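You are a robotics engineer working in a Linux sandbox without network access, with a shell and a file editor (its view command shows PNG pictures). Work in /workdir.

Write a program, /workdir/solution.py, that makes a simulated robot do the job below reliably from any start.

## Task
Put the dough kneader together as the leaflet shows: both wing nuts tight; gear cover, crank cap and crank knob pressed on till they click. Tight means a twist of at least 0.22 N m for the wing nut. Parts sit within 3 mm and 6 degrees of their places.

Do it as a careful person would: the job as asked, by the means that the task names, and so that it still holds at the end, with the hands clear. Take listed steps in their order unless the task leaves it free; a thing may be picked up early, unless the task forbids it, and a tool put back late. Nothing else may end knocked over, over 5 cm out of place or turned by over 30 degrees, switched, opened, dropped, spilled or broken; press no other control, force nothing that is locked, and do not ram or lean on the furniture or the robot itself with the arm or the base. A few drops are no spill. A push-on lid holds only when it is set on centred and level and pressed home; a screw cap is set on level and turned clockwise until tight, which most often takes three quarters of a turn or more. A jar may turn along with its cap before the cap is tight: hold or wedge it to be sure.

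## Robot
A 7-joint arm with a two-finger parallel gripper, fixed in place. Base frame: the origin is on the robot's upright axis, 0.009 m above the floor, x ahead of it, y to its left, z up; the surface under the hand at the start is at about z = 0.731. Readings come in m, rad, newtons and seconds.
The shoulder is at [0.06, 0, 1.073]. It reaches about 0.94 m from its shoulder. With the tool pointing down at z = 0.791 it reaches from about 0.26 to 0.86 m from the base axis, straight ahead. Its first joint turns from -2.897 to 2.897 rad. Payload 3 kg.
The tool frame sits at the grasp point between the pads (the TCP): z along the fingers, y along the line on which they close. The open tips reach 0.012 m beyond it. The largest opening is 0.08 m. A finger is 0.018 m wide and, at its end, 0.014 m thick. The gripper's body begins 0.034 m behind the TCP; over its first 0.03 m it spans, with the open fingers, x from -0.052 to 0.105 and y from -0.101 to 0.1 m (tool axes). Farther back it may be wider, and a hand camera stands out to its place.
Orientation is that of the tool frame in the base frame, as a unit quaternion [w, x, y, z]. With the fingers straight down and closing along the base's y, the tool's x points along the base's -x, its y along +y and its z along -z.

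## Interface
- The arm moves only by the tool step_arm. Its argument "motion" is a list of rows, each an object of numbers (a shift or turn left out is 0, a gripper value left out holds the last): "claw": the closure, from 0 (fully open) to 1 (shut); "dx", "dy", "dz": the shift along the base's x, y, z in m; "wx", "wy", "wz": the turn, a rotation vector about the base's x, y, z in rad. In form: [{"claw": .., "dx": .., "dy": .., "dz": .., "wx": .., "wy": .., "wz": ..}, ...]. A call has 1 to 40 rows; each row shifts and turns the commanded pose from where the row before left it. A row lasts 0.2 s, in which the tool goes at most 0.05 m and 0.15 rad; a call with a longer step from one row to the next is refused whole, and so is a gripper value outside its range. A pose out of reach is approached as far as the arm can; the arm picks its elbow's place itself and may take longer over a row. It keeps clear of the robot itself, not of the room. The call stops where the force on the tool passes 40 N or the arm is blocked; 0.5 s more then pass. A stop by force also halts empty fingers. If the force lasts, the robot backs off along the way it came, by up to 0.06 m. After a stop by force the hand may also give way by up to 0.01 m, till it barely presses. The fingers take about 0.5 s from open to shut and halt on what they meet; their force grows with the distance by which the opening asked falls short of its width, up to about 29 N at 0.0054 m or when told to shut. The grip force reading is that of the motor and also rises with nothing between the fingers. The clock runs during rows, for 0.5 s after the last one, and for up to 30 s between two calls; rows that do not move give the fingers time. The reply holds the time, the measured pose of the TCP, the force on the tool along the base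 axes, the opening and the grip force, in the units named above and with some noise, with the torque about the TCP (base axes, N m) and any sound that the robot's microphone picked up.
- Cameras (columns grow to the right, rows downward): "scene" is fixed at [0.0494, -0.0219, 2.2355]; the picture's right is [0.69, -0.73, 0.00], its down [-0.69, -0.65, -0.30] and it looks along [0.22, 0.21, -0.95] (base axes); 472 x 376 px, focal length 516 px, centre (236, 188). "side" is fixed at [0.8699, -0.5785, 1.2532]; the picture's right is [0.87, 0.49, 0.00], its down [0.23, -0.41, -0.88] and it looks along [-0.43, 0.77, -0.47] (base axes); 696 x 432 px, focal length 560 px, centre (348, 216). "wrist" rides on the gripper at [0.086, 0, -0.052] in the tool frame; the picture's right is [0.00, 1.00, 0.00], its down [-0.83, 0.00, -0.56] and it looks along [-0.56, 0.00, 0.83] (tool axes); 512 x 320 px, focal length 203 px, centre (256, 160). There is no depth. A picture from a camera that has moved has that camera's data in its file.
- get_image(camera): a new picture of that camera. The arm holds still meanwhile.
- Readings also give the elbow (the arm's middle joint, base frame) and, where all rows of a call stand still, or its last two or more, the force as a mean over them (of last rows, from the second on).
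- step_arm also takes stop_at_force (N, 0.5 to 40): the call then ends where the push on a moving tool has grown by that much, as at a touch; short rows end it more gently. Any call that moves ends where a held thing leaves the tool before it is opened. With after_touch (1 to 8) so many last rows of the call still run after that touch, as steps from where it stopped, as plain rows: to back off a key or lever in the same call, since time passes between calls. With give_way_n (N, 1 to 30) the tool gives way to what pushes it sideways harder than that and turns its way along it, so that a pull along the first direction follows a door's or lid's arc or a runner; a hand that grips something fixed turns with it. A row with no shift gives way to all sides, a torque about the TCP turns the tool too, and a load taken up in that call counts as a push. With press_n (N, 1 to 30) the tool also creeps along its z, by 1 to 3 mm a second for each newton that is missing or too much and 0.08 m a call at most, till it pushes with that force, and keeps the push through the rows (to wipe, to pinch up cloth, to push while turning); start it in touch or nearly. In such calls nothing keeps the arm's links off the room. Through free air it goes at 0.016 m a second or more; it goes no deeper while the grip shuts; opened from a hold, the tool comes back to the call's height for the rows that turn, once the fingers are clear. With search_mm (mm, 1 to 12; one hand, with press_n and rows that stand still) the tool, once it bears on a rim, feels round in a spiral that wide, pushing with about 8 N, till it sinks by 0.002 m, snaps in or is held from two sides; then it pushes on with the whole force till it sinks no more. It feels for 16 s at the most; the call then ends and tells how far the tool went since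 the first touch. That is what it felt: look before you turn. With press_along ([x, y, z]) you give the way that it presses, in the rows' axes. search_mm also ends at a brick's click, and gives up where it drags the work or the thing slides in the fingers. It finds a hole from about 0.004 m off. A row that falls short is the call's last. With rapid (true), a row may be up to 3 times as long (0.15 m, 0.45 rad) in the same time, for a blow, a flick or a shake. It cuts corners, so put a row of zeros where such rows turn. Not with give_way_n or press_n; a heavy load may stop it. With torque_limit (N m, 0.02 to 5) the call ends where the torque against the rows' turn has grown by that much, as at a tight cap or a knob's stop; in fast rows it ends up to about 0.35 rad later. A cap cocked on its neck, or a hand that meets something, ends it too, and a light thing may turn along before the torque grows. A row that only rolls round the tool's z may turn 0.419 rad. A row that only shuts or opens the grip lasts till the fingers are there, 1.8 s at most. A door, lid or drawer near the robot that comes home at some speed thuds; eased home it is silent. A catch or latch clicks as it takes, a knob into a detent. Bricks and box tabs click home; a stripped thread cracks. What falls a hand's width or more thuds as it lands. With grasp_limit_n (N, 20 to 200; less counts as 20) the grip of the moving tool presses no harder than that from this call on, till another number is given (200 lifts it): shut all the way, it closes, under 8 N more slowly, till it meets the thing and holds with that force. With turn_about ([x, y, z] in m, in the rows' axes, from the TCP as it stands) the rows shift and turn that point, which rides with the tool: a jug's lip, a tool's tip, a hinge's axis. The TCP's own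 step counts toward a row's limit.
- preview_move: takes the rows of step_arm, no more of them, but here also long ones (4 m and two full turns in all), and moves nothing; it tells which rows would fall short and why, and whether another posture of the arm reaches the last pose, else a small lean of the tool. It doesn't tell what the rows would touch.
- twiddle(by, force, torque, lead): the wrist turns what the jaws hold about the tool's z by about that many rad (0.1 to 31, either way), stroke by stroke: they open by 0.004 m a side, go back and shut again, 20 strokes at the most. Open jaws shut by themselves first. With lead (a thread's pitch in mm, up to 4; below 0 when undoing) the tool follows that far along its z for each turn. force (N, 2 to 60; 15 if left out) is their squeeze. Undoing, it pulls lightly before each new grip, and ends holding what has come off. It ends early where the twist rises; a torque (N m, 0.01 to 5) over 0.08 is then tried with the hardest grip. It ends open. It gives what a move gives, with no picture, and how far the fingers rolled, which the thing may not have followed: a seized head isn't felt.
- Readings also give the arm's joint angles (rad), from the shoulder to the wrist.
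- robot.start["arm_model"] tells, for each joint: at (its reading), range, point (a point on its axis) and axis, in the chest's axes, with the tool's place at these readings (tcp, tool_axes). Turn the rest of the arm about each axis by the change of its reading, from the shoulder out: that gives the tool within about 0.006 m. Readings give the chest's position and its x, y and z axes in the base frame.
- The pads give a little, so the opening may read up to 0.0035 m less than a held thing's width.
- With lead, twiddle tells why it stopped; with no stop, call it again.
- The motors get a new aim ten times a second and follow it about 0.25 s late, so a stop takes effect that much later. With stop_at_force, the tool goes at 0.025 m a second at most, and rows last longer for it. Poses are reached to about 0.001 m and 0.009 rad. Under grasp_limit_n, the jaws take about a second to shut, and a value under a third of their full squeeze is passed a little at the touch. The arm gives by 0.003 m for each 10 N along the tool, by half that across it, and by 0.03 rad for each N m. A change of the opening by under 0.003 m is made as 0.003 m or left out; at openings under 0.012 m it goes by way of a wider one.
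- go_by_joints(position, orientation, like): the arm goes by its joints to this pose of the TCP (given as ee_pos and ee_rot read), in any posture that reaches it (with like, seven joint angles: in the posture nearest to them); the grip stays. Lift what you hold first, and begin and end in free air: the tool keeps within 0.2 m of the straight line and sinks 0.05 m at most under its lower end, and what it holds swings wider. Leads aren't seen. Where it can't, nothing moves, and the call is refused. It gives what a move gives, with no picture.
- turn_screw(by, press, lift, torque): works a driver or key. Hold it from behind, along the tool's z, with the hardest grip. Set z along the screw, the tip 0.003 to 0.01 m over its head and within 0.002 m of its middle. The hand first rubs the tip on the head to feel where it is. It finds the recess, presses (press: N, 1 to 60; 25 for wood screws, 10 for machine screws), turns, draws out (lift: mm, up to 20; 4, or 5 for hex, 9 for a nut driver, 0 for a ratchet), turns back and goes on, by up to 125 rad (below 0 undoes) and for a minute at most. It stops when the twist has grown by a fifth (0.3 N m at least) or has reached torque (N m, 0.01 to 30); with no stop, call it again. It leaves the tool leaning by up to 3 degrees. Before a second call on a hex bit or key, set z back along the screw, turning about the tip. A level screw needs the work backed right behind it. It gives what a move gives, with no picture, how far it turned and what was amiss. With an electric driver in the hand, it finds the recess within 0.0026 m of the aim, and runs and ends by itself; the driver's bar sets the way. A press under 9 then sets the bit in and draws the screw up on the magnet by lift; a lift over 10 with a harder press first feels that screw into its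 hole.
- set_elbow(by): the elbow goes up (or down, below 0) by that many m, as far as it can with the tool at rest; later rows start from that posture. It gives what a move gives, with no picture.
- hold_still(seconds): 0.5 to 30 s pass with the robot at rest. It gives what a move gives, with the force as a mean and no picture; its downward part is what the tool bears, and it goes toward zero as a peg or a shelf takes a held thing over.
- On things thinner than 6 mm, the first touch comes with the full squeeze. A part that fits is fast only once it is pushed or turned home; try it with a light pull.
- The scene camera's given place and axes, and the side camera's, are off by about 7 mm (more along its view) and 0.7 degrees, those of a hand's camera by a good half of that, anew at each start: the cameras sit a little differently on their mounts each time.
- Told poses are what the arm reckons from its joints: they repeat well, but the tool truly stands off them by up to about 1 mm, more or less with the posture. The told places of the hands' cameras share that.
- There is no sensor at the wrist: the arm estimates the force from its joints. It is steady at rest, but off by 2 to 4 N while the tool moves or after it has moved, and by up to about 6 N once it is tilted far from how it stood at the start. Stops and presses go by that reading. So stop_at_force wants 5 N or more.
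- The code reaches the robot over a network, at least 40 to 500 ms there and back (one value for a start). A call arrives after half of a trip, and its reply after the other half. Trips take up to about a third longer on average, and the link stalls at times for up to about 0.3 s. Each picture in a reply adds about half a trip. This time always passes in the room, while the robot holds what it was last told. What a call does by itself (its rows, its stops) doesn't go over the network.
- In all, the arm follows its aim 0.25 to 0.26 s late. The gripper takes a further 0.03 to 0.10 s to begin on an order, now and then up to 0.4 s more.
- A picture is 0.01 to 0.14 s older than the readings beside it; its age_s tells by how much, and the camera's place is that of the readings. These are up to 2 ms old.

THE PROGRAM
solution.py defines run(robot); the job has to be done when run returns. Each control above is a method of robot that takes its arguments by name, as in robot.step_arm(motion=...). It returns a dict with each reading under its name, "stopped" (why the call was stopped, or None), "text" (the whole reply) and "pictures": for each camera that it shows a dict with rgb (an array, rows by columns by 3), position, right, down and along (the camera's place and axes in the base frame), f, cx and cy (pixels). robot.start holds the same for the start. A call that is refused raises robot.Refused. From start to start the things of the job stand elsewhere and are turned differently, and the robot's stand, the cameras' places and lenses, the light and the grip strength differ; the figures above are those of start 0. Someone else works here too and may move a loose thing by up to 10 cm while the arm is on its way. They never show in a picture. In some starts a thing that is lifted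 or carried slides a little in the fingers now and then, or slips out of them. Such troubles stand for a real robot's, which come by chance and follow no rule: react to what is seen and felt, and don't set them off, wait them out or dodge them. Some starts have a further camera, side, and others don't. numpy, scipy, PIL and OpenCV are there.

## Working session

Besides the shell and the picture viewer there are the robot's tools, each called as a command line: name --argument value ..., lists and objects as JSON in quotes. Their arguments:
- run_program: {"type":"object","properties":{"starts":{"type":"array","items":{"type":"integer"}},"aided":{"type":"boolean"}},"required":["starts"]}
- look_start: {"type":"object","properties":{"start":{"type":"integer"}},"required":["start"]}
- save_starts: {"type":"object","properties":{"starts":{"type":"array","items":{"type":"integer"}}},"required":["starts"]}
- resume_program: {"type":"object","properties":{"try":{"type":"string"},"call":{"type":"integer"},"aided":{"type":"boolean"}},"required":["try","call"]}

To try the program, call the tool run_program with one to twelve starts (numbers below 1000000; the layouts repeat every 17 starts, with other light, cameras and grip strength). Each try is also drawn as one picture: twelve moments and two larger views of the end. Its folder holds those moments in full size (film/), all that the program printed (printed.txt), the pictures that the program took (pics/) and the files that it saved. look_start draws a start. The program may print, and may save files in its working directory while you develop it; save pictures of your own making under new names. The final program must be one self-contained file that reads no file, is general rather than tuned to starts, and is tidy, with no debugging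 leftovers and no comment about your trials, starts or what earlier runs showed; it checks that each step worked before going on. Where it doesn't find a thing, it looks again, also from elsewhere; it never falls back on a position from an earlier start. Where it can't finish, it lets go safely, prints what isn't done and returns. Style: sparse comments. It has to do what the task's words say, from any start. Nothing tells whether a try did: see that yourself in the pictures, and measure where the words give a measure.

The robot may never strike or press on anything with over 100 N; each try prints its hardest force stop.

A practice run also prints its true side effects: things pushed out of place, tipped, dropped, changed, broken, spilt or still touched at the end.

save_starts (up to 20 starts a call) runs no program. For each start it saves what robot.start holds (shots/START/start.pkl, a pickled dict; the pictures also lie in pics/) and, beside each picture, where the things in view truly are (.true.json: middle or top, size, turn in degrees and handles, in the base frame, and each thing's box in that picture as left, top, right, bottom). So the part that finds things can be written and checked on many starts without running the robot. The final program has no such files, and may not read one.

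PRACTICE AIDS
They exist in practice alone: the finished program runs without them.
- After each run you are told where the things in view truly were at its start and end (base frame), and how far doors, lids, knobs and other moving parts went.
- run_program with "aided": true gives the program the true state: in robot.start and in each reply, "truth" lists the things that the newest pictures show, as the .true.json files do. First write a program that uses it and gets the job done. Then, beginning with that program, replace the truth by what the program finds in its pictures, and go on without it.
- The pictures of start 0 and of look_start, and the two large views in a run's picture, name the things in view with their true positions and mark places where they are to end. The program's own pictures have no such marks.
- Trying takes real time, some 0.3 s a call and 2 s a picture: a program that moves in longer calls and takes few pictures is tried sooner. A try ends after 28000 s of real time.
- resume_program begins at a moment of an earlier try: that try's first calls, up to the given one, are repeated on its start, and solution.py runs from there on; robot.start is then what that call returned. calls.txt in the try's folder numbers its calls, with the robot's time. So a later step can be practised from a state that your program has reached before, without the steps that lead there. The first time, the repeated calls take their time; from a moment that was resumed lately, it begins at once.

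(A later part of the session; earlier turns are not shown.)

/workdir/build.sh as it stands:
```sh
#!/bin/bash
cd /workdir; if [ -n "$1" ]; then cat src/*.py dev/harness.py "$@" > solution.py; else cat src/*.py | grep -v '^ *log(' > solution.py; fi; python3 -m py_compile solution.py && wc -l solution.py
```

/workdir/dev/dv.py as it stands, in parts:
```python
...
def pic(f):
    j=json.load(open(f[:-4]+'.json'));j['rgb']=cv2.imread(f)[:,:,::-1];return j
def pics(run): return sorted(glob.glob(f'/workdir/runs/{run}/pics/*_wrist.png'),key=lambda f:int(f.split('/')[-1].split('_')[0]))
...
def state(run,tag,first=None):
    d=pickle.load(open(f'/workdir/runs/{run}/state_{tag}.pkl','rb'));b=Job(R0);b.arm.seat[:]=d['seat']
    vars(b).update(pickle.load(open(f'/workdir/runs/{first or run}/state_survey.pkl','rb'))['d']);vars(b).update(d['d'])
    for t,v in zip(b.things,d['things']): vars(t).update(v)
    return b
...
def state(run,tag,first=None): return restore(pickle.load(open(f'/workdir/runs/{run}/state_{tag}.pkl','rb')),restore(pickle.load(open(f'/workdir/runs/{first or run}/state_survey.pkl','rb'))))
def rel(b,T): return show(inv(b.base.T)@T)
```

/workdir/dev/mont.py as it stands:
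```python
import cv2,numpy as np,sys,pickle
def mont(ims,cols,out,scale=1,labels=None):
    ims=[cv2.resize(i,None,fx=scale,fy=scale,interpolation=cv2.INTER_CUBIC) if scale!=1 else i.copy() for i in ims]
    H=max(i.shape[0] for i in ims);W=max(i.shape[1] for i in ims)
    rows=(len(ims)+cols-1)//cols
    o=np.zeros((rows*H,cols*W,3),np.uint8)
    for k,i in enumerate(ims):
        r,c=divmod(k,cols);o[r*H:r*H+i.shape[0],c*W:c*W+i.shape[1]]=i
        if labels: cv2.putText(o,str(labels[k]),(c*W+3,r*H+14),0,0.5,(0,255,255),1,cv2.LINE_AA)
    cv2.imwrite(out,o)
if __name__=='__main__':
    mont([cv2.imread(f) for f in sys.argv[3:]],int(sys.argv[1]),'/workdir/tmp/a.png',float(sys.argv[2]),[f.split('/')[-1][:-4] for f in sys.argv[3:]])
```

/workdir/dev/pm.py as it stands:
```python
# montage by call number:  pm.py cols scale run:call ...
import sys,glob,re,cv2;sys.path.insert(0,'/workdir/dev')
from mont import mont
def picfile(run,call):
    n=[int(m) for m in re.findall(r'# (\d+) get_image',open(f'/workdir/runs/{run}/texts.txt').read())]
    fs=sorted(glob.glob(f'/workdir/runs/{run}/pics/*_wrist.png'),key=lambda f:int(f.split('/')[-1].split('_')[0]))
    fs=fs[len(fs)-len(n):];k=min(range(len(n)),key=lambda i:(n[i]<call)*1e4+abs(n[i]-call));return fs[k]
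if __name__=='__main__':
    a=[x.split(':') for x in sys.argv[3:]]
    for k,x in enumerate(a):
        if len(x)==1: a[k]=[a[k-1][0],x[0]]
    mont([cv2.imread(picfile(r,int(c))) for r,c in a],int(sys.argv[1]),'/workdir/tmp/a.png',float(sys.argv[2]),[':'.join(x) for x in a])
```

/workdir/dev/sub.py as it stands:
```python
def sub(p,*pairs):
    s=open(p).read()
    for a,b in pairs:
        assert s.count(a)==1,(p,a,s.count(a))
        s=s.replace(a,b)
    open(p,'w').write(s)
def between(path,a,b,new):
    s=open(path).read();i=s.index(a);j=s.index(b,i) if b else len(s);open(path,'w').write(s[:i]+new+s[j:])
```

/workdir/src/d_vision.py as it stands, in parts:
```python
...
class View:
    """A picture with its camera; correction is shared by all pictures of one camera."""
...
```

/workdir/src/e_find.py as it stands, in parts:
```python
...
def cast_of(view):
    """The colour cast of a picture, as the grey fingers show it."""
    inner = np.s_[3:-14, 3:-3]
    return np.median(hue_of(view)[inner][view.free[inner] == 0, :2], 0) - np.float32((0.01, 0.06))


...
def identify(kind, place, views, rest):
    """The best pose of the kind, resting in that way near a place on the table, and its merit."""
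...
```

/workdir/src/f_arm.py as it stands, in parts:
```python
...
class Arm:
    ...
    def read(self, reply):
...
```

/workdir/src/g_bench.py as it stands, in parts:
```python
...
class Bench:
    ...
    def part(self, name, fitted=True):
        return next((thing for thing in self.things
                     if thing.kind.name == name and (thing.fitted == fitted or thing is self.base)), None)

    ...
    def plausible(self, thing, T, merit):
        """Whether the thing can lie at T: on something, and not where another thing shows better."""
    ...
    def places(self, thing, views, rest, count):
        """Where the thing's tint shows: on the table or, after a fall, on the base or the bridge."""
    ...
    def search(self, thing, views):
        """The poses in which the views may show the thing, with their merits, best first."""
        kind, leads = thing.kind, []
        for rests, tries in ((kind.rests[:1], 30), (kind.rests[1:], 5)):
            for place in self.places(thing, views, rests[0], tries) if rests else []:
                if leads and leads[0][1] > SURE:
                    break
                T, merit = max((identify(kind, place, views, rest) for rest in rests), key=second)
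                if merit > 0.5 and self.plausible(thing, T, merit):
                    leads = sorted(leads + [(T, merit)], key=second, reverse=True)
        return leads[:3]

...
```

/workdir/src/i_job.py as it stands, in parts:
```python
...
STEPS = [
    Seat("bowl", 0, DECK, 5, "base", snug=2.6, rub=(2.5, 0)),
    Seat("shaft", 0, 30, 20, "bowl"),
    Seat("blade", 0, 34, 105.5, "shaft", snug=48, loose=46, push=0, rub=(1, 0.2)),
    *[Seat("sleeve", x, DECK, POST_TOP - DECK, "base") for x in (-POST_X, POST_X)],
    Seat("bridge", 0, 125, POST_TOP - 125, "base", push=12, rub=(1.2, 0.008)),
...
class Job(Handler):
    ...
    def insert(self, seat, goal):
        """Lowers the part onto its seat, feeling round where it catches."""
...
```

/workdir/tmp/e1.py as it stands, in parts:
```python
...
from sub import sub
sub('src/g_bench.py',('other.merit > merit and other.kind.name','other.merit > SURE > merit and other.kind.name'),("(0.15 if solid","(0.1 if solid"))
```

View /workdir/tmp/w.png

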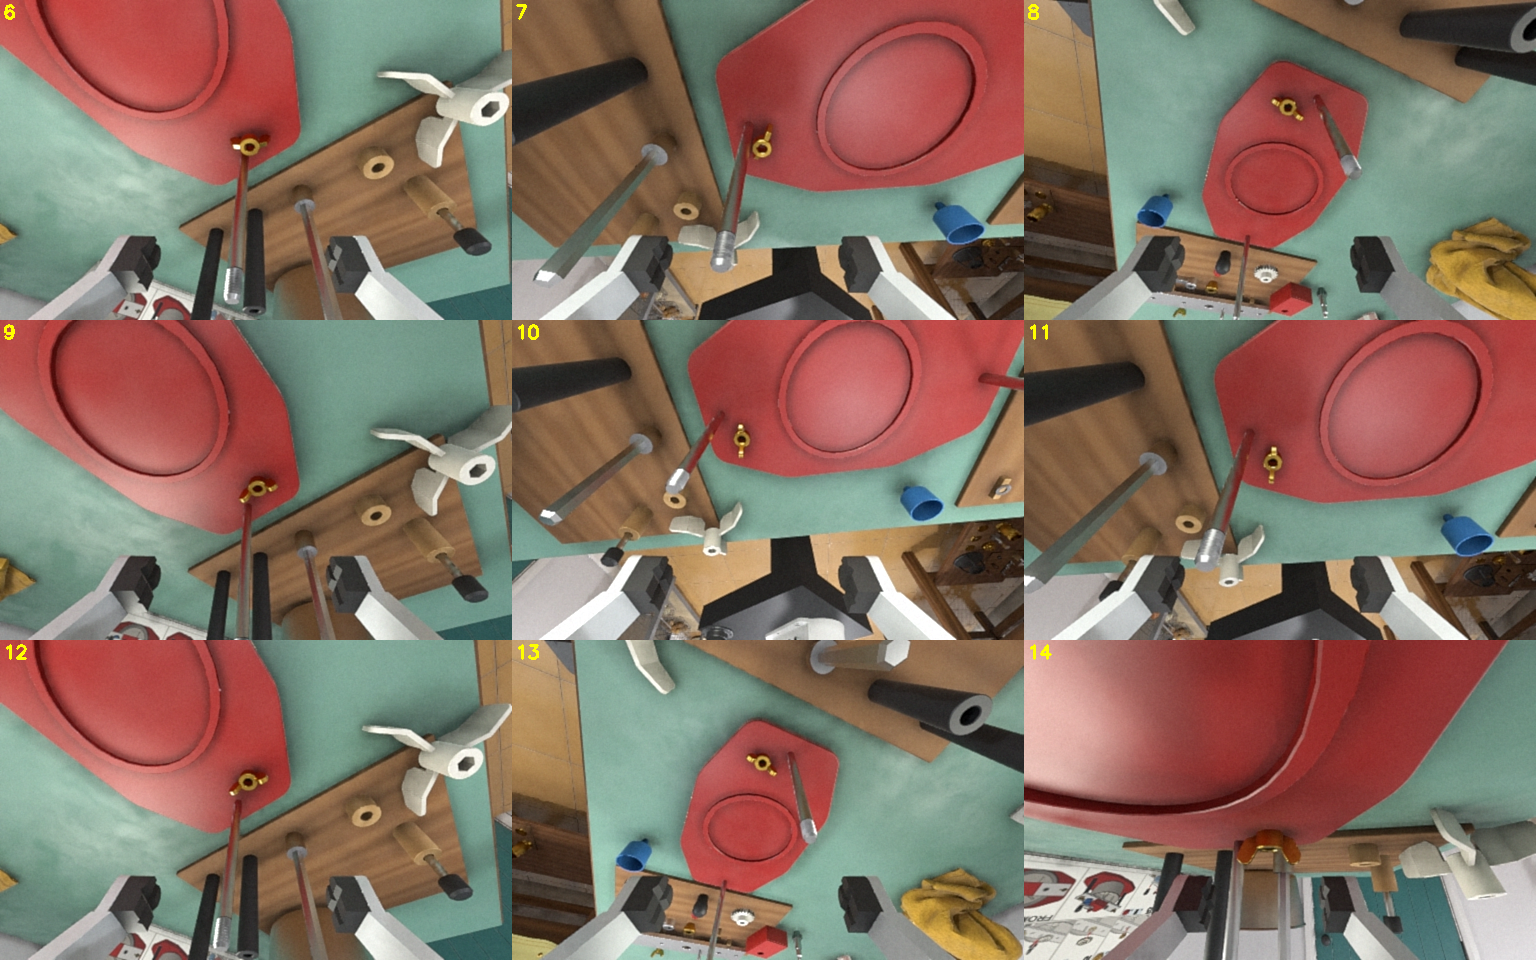

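```bash
cd /workdir && cat > tmp/fp.py <<'E'
exec(open('/workdir/dev/dv.py').read())
run=sys.argv[1]
L=open(f'runs/{run}/log.txt').read()
marks={int(m[1]):int(m[2]) for m in re.finditer(r'== state (-?\d+) call \d+ pic (\d+)',L)}
fs=pics(run)
log=lambda *a:0
for k in range(0,18):
    if k not in marks: continue
    b=state(run,k);thing=b.part(STEPS[k+1].name,False);thing.fallen=True
    V=[View(pic(fs[j]),b.arm.seat,0.08) for j in range(marks[k]-2,marks[k]+1)]
    c=np.median([cast_of(v) for v in V],0)
    for v in V: v.cast=c
    out=[]
    for rests in (thing.kind.rests[:1],thing.kind.rests[1:]):
        for p in b.places(thing,V,rests[0],0) if rests else []:
            T,m=max((identify(thing.kind,p,V,r) for r in rests),key=second)
            if m>0.5 and b.plausible(thing,T,m): out.append((rel(b,T),'%.2f'%m))
    print(run,thing.kind.name,out,flush=True)
E
nproc; for r in 161 164 169; do timeout 550 python3 tmp/fp.py 063_start$r > tmp/fp$r.txt 2>&1 & done; wait; cat tmp/fp16?.txt
```

```text
2
063_start161 shaft []
063_start161 blade []
063_start161 sleeve []
063_start161 sleeve []
063_start161 bridge []
063_start161 washer [('[ 74.12  -0.32 134.16] yaw 40.9 tilt 0.0', '0.52')]
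063_start161 washer [('[ 20.84  38.02 133.94] yaw 39.8 tilt 10.0', '0.56')]
063_start161 nut []
063_start161 nut []
063_start161 bush []
063_start161 gear [('[  8.55 -73.06  48.36] yaw 114.4 tilt 78.0', '0.73'), ('[ 86.44 -38.    44.09] yaw -30.8 tilt 91.8', '0.59')]
063_start161 pinion []
063_start161 cover []
063_start161 dripper []
063_start161 rod [('[-147.33  140.69   21.88] yaw 93.5 tilt 85.7', '0.51'), ('[-157.29  120.98   13.36] yaw 103.8 tilt 79.5', '0.60')]
063_start161 crank [('[-0.71 87.96 27.36] yaw -149.6 tilt 10.2', '0.62'), ('[ 45.14 -79.66  42.36] yaw -75.8 tilt 167.1', '0.55')]
063_start161 knob []
063_start161 cap []
063_start164 shaft [('[34.93 87.83 20.24] yaw 149.7 tilt 0.0', '0.55'), ('[ 63.43 -61.53  34.83] yaw 8.6 tilt 92.8', '0.55')]
063_start164 blade []
063_start164 sleeve []
063_start164 sleeve []
063_start164 bridge []
063_start164 washer [('[ 73.89  -0.16 133.41] yaw 124.8 tilt 0.0', '0.57')]
063_start164 washer [('[-119.61   -0.37  132.42] yaw 136.6 tilt 4.9', '0.73')]
063_start164 nut []
063_start164 nut []
063_start164 bush []
063_start164 gear [('[39.05 92.25 45.81] yaw 89.5 tilt 90.0', '0.68')]
063_start164 pinion [('[44.95 67.92 33.37] yaw -20.5 tilt 101.9', '0.59'), ('[126.91  45.02  62.55] yaw 94.9 tilt 101.9', '0.61')]
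063_start164 cover []
063_start164 dripper []
063_start164 rod []
063_start164 crank [('[ 4.7  85.5  33.18] yaw -42.4 tilt 167.1', '0.58')]
063_start164 knob []
063_start164 cap []
063_start169 shaft [('[-86.56  34.34  30.96] yaw 163.0 tilt 0.0', '0.76')]
063_start169 blade []
063_start169 sleeve []
063_start169 sleeve []
063_start169 bridge []
063_start169 washer [('[ 74.36   0.3  133.99] yaw 124.0 tilt 15.2', '0.55')]
063_start169 washer [('[ 18.84  36.12 133.36] yaw 119.6 tilt 0.0', '0.70')]
063_start169 nut []
063_start169 nut []
063_start169 bush []
063_start169 gear [('[76.23 56.46 51.16] yaw 32.7 tilt 92.4', '0.67'), ('[46.85 80.49 42.92] yaw 56.2 tilt 90.0', '0.64')]
063_start169 pinion [('[96.07  7.09 48.35] yaw 63.4 tilt 102.3', '0.64')]
063_start169 cover []
063_start169 dripper []
063_start169 rod [('[-146.59  144.45   22.03] yaw 99.0 tilt 85.7', '0.65')]
063_start169 crank [('[-106.97  -59.69   42.54] yaw -19.1 tilt 101.0', '0.72'), ('[-139.39   29.36   51.37] yaw -65.8 tilt 90.8', '0.59')]
063_start169 knob []
063_start169 cap []
```

```bash
cd /workdir && python3 - <<'E'
import sys;sys.path.insert(0,'dev')
from sub import sub
sub('src/g_bench.py',
("                if merit > 0.5 and self.plausible(thing, T, merit):\n                    leads = sorted",
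 "                if merit > (0.5 if place[2] < self.table + 0.01 else 0.8) and self.plausible(thing, T, merit):\n                    leads = sorted"))
E
for r in 161 162 167 168 170; do echo "=== $r"; grep -n -B4 -A7 "TROUBLE" runs/063_start$r/log.txt | cut -c1-190; done
```

```text
=== 161
45-  grasp nut 41.8 [ -0.02  -0.27 -23.13] yaw 108.9 tilt [0. 0.] cost 29.4 roll -1.00 lean 5 w 36 False
46-  grasp nut 41.8 [ -0.02  -0.27 -23.13] yaw 108.9 tilt [0. 0.] cost 29.4 roll -1.00 lean 5 w 36 False
47-  in place nut [ 0.31  0.33 -0.04] yaw 0.2 tilt [0. 0.] 1.34
48-  closed 1.5 0.0141 [-0.9  2.4  6.5] [ 0.71  0.33 -5.64] yaw 0.1 tilt [0.2 0.1]
49:TROUBLE the fingers missed the part 
50-  grasp nut 41.8 [  0.02   0.27 -23.13] yaw -71.1 tilt [0. 0.] cost 29.4 roll 2.14 lean 5 w 36 False
51-  closeup nut [-0.77 -2.93  1.27] yaw -2.2 tilt [-18.9  -6.6] 0.32
52-  rescan nut [ 274.61 -190.97   -0.22] yaw 154.5 tilt [ 0. -0.] 1.03 [0.32 1.03 0.5  0.5  0.51 0.5  0.48 0.44 0.46]
53-  grasp nut 14.1 [ -0.    -0.   -21.23] yaw 90.0 tilt [ 0. -0.] cost 3.5 roll 0.24 lean 0 w 36 False
54-  grasp nut 14.1 [ -0.    -0.   -21.23] yaw 90.0 tilt [ 0. -0.] cost 3.5 roll 0.24 lean 0 w 36 False
55-  in place nut [ 0.37 -0.04 -0.03] yaw 0.1 tilt [0. 0.] 1.34
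56-  closed 6.6 0.0348 [-0.6  0.4 -0.9] [-0.5   0.18 -0.02] yaw 0.1 tilt [-0.1 -0.1]
=== 162
48-  in place nut [-0.07 -0.63  0.03] yaw -0.1 tilt [0. 0.] 1.39
49-  closed 10.0 0.0349 [-0.4 -0.6  0.9] [ 0.   -0.33  0.4 ] yaw -0.0 tilt [-0.  -0.1]
50-   track [0.01 0.12 0.52] yaw 0.3 tilt [-0.1 -0.3] [0.76 0.77 0.76 0.33 0.77 0.77] 0.0349
51-  spot [ 75.88 172.03  -0.12] yaw -165.1 tilt [0. 0.] 7.7 hand lean 0
52:TROUBLE the part slipped out of the fingers stopped in row 28: the held thing left the tool; the commanded pose is now the measured one
53-  searched nut [('[ 75.64 171.67  -0.31] yaw -165.1 tilt [0. 0.]', '1.11')]
54-  closeup nut [-0.09  0.02  0.3 ] yaw 0.4 tilt [0. 0.] 1.06
55-  rescan nut [ 75.74 171.68  -0.01] yaw -164.7 tilt [ 0. -0.] 1.06 [1.06 1.06 0.57 0.57 0.56 0.51 0.52 0.52 0.47]
56-  grasp nut -1.3 [  0.   0. -14.] yaw 0.0 tilt [ 0. -0.] cost 0.0 roll 1.81 lean 0 w 16 True
57-  grasp nut -2.6 [  0.   0. -14.] yaw 0.0 tilt [0. 0.] cost 0.0 roll 0.35 lean 0 w 16 True
58-  grasp pinion -2.1 [  0.   0. -33.] yaw -60.0 tilt [ 0. -0.] cost 0.0 roll 0.86 lean 0 w 15 True
59-== state -1 call 101 pic 42 t 201.9 cpu 74 MB 263 03:41:26
--
97-  closeup blade [-0.08  0.01  0.16] yaw -0.1 tilt [-0. -0.] 0.98
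98-  grasp blade -0.6 [  0.  -0. -49.] yaw -105.0 tilt [ 0. -0.] cost 0.0 roll 0.94 lean 7 w 22 True
99-  in place blade [ 0.06 -0.33  0.01] yaw 0.2 tilt [0. 0.] 1.16
100-  closed 10.0 0.0207 [-0.5 -0.5  1.5] [ 0.17 -0.36 -0.07] yaw 0.0 tilt [-0.2 -0.1]
101:TROUBLE the part slipped out of the fingers stopped in row 9: the held thing left the tool; the commanded pose is now the measured one
102-  review base [-0.18 -0.04  0.19] yaw 0.1 tilt [0. 0.] 0.75
103-  review shaft [-1.15  1.35 29.98] yaw 58.2 tilt [ 0. -0.] 0.94
104-  searched blade [('[-153.39 -174.35    0.49] yaw 79.9 tilt [0. 0.]', '1.04')]
105-  closeup blade [ 0.21 -0.11 -0.33] yaw -0.1 tilt [0. 0.] 1.02
106-  rescan blade [-153.24 -174.16    0.17] yaw 79.8 tilt [ 0. -0.] 1.02 [1.02 1.02 0.23 0.25 0.25 0.17 0.25]
107-  grasp blade -0.6 [  0.  -0. -49.] yaw -45.0 tilt [0. 0.] cost 0.0 roll 0.07 lean 0 w 22 True
108-  in place blade [-0.18 -0.17  0.  ] yaw 0.1 tilt [0. 0.] 1.26
--
226-  in place nut [ 0.01  0.13 -0.02] yaw -0.7 tilt [0. 0.] 1.21
227-  closed 10.0 0.0149 [-1.9 -1.8  3. ] [-0.37  0.12  0.22] yaw 0.0 tilt [-0.3 -0.2]
228-   track [ 0.07  0.18 -0.64] yaw -1.3 tilt [-0.1 -2. ] [0.6  0.6  0.6  0.32 0.6  0.56] 0.0149
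229-   SOUND 463 heard: thud
230:TROUBLE the part slipped out of the fingers heard: thud | stopped in row 9: the held thing left the tool; the commanded pose is now the measured one
231-  review base [ 0.06 -0.05  0.12] yaw -0.1 tilt [ 0. -0.] 0.80
232-  review bridge [  0.48  -0.63 124.79] yaw -0.2 tilt [ 0. -0.]
233-  searched nut [('[ 83.67 241.95   7.36] yaw 78.8 tilt [ 11.  -93.9]', '0.92'), ('[ 80.42 244.83  -3.75] yaw 92.9 tilt [0. 0.]', '0.56')]
234-  closeup nut [ 0.18 -0.05  0.02] yaw -0.0 tilt [ 0.2 -0.5] 1.04
235-  rescan nut [ 83.66 242.2    6.97] yaw 78.3 tilt [ 13.2 -90.3] 1.06 [1.04 0.49 1.06 1.06 1.06 1.06 0.63 1.06 0.45]
236-  grasp nut 61.4 [-0.54 -7.46 -9.03] yaw -5.1 tilt [-90.   0.] cost 21.2 roll 0.12 lean 15 w 15 False
237-  in place nut [ 0.54 -0.22 -0.08] yaw 0.0 tilt [0. 0.] 1.39
--
254-  in place nut [ 0.37  0.12 -0.04] yaw -0.5 tilt [ 0. -0.] 1.32
255-  closed 10.0 0.0149 [ 0.1 -1.1  0.5] [ 0.32 -0.03  0.31] yaw 0.1 tilt [-0.   0.3]
256-   track [0.06 0.16 0.5 ] yaw -0.3 tilt [-0.   1.5] [0.62 0.61 0.62 0.34 0.62 0.61] 0.0149
257-   SOUND 529 heard: thud
258:TROUBLE the part slipped out of the fingers heard: thud | stopped in row 13: the held thing left the tool; the commanded pose is now the measured one
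259-  review base [0.09 0.05 0.02] yaw 0.0 tilt [0. 0.] 0.79
260-  review bridge [  0.46  -0.57 124.79] yaw -0.3 tilt [ 0. -0.]
261-  searched nut [('[-219.33    5.68    6.6 ] yaw 132.3 tilt [0. 0.]', '0.80'), ('[-53.24 336.74  21.69] yaw 93.7 tilt [-40.5 112.6]', '0.68'), ('[-218.66    4.62   19.27] yaw 45.8 tilt [1
262-  closeup nut [-0.08  0.01  1.07] yaw 0.2 tilt [ 0. -0.] 0.88
263-  rescan nut [-219.28    5.61    7.66] yaw 132.5 tilt [0. 0.] 0.88 [0.88 0.88 0.54 0.54 0.53 0.54 0.44 0.47 0.6 ]
264-  grasp nut 0.9 [  0.   0. -14.] yaw -180.0 tilt [ 0. -0.] cost 0.0 roll 3.40 lean 0 w 16 True
265-   tight [-0.   -0.   36.74] yaw 0.0 tilt [0. 0.]
=== 167
292-  in place gear [-0.15 -0.03  0.05] yaw 0.2 tilt [0. 0.] 1.42
293-  closed 10.0 0.0205 [-0.6  2.6 -1.1] [0.38 0.18 0.35] yaw -0.1 tilt [-0.1  0.1]
294-   track [-0.04 -0.15  0.39] yaw -0.1 tilt [0.1 0.5] [0.7  0.7  0.7  0.39 0.7  0.7 ] 0.0205
295-   SOUND 664 heard: thud
296:TROUBLE the part slipped out of the fingers heard: thud | stopped in row 5: the held thing left the tool; the commanded pose is now the measured one
297-  review base [ 0.14  0.15 -0.41] yaw -0.0 tilt [ 0. -0.] 0.90
298-  review bridge [ -0.76  -0.21 124.49] yaw -0.1 tilt [-0.4 -0. ]
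299-  review shaft [-1.29 -0.24 29.53] yaw 60.0 tilt [ 0. -0.] 0.67
300-  searched gear [('[503.    14.86   0.15] yaw 31.0 tilt [ 0. -0.]', '0.98')]
301-  closeup gear [-0.14  0.26 -0.65] yaw 0.0 tilt [ 0. -0.] 1.19
302-  rescan gear [502.75  15.01  -0.49] yaw 31.0 tilt [ 0. -0.] 1.19 [1.19 1.19 0.44 0.64]
303-   keyed [ -8.62 -24.98  18.65   2.29 -14.08  29.56  13.2   -3.17 -19.53  24.11   7.74] [0.84 0.83 0.85 0.84]
--
322-   keyed [  1.49  25.49 -10.51  13.49 -22.51] [0.5 0.5 0.5 0.5]
323-  grasp pinion -0.6 [ -0.   0. -33.] yaw -0.0 tilt [0. 0.] cost 0.0 roll 0.64 lean 0 w 15 True
324-  in place pinion [0.14 0.09 0.02] yaw -0.0 tilt [0. 0.] 1.35
325-  closed 10.0 0.0142 [ 1.4  0.8 -1.5] [-0.21 -0.62 -0.15] yaw -0.0 tilt [0.1 0.1]
326:TROUBLE the part slipped out of the fingers stopped in row 9: the held thing left the tool; the commanded pose is now the measured one
327-  review base [ 0.49 -0.   -0.49] yaw -0.5 tilt [0. 0.] 0.91
328-  review bridge [ -0.95  -0.11 124.49] yaw 0.2 tilt [-0.4 -0. ]
329-  review gear [ -1.37   0.2  140.41] yaw -179.8 tilt [0. 0.] 1.12
330-  searched pinion [('[  55.62 -201.43   -6.67] yaw 53.6 tilt [0. 0.]', '0.95'), ('[ 312.48 -106.6     6.41] yaw 18.5 tilt [ 0. -0.]', '0.88'), ('[438.03  -9.    -3.53] yaw 38.3 tilt [ -4
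331-  closeup pinion [-0.26  2.17 -6.66] yaw 1.2 tilt [0. 0.] 0.26
332-  rescan pinion [  80.48 -201.25    7.9 ] yaw -0.4 tilt [  -0.7 -101.9] 0.53 [0.26 0.27 0.53 0.21]
333-   keyed [  4.25  28.25  -7.75  16.25 -19.75] [0.35 0.35 0.35 0.35]
--
423-   forearm 26
424-  in place crank [-0.    0.11  0.04] yaw -0.2 tilt [ 0. -0.] 1.20
425-  closed 10.0 0.0211 [-0.3  2.4 -2.5] [ 0.01 -0.27  0.36] yaw -0.0 tilt [0.2 0.1]
426-   track [-0.6  -0.04  0.64] yaw -0.3 tilt [-0.5 -0.3] [0.72 0.7  0.72 0.58 0.7  0.7 ] 0.0211
427:TROUBLE the part slipped out of the fingers stopped in row 4: the held thing left the tool; the commanded pose is now the measured one
428-  review base [ 0.1   0.22 -0.53] yaw -0.1 tilt [0. 0.] 0.90
429-  review bridge [ -1.01  -0.62 124.5 ] yaw 0.5 tilt [-0.4 -0. ]
430-   keyed [  1.11  25.11 -10.89  13.11 -22.89] [0.6 0.6 0.6 0.6]
431-  review pinion [ 31.76   0.03 132.55] yaw 177.9 tilt [0. 0.] 1.29
432-  searched crank [('[138.75  93.07   5.92] yaw -69.9 tilt [ 0. -0.]', '0.99')]
433-  closeup crank [ 0.57  0.28 -4.25] yaw 0.8 tilt [ 3.7 -5.6] 1.00
434-  rescan crank [139.21  92.64   1.67] yaw -69.0 tilt [-4.  -5.4] 1.00 [1.   1.   0.44 0.46 0.89 0.89]
=== 168
107-  closeup sleeve [0.01 0.02 0.06] yaw -4.6 tilt [0. 0.] 1.14
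108-  grasp sleeve -1.9 [  0.   0. -98.] yaw -37.5 tilt [0. 0.] cost 0.0 roll 0.57 lean 0 w 20 True
109-  in place sleeve [ 0.18 -0.01 -0.02] yaw 0.0 tilt [ 0. -0.] 1.25
110-  closed 10.0 0.0199 [ 1.  -0.4  0.8] [-0.36  0.28 -0.15] yaw -0.3 tilt [0.2 0.2]
111:TROUBLE the part slipped out of the fingers stopped in row 7: the held thing left the tool; the commanded pose is now the measured one
112-  review base [-0.13 -0.14  0.09] yaw -0.1 tilt [ 0. -0.] 0.83
113-  searched sleeve [('[-204.74  114.38    7.86] yaw 84.0 tilt [0. 0.]', '1.11')]
114-  closeup sleeve [-0.09  0.03 -0.59] yaw -0.0 tilt [ 0. -0.] 1.14
115-  rescan sleeve [-204.78  114.29    7.27] yaw 84.0 tilt [0. 0.] 1.14 [1.14 1.14 0.34]
116-  grasp sleeve -1.9 [  0.   0. -98.] yaw -45.8 tilt [0. 0.] cost 0.0 roll 0.39 lean 0 w 20 True
117-  in place sleeve [ 0.23  0.09 -0.01] yaw 0.0 tilt [0. 0.] 1.28
118-  closed 10.0 0.0199 [ 0.5 -0.7  1. ] [ 0.08 -0.06 -0.38] yaw -0.3 tilt [-0.1 -0.1]
=== 170
38-  grasp nut 35.5 [  1.84   0.07 -21.47] yaw -71.1 tilt [ 0. -8.] cost 25.2 roll 1.81 lean 5 w 36 False
39-  grasp nut 35.7 [  1.84   0.07 -21.47] yaw -71.1 tilt [ 0. -8.] cost 25.2 roll 1.81 lean 5 w 36 False
40-  in place nut [-0.04 -0.03 -0.01] yaw 0.2 tilt [ 0. -0.] 1.21
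41-  closed 2.2 0.0137 [-1.5  1.3  1.9] [ 0.13 -0.31  0.  ] yaw 0.2 tilt [-0.  0.]
42:TROUBLE the fingers missed the part 
43-  grasp nut 35.7 [ -1.84  -0.07 -21.47] yaw 108.9 tilt [0. 8.] cost 25.2 roll -1.33 lean 5 w 36 False
44-  closeup nut [-1.42  3.22 -2.61] yaw 0.3 tilt [0.1 0. ] 0.49
45-  rescan nut [ 307.57 -200.33   -0.16] yaw 163.6 tilt [ 0. -0.] 0.97 [0.49 0.97 0.52 0.52 0.55 0.55 0.56 0.57 0.46]
46-  grasp nut 13.4 [  0.     0.   -21.16] yaw 90.0 tilt [ 0. -0.] cost 3.3 roll 0.66 lean 0 w 36 False
47-  grasp nut 13.4 [  0.     0.   -21.16] yaw 90.0 tilt [ 0. -0.] cost 3.3 roll 0.66 lean 0 w 36 False
48-  in place nut [ 0.33 -0.39 -0.01] yaw 0.1 tilt [0. 0.] 1.29
49-  closed 6.6 0.0347 [ 0.3  0.  -0.6] [-0.26  0.36  0.16] yaw 0.5 tilt [0.3 0.1]
```

```bash
cd /workdir && mkdir -p bak/src_065 && cp src/*.py bak/src_065/ && ./build.sh && python3 dev/lint.py && awk 'length>120' solution.py | head; cp solution.py bak/solution_065.py
```

```text
2111 solution.py
unused def run
unused in _between {'self'}
never read {'_'}
undefined set()
```

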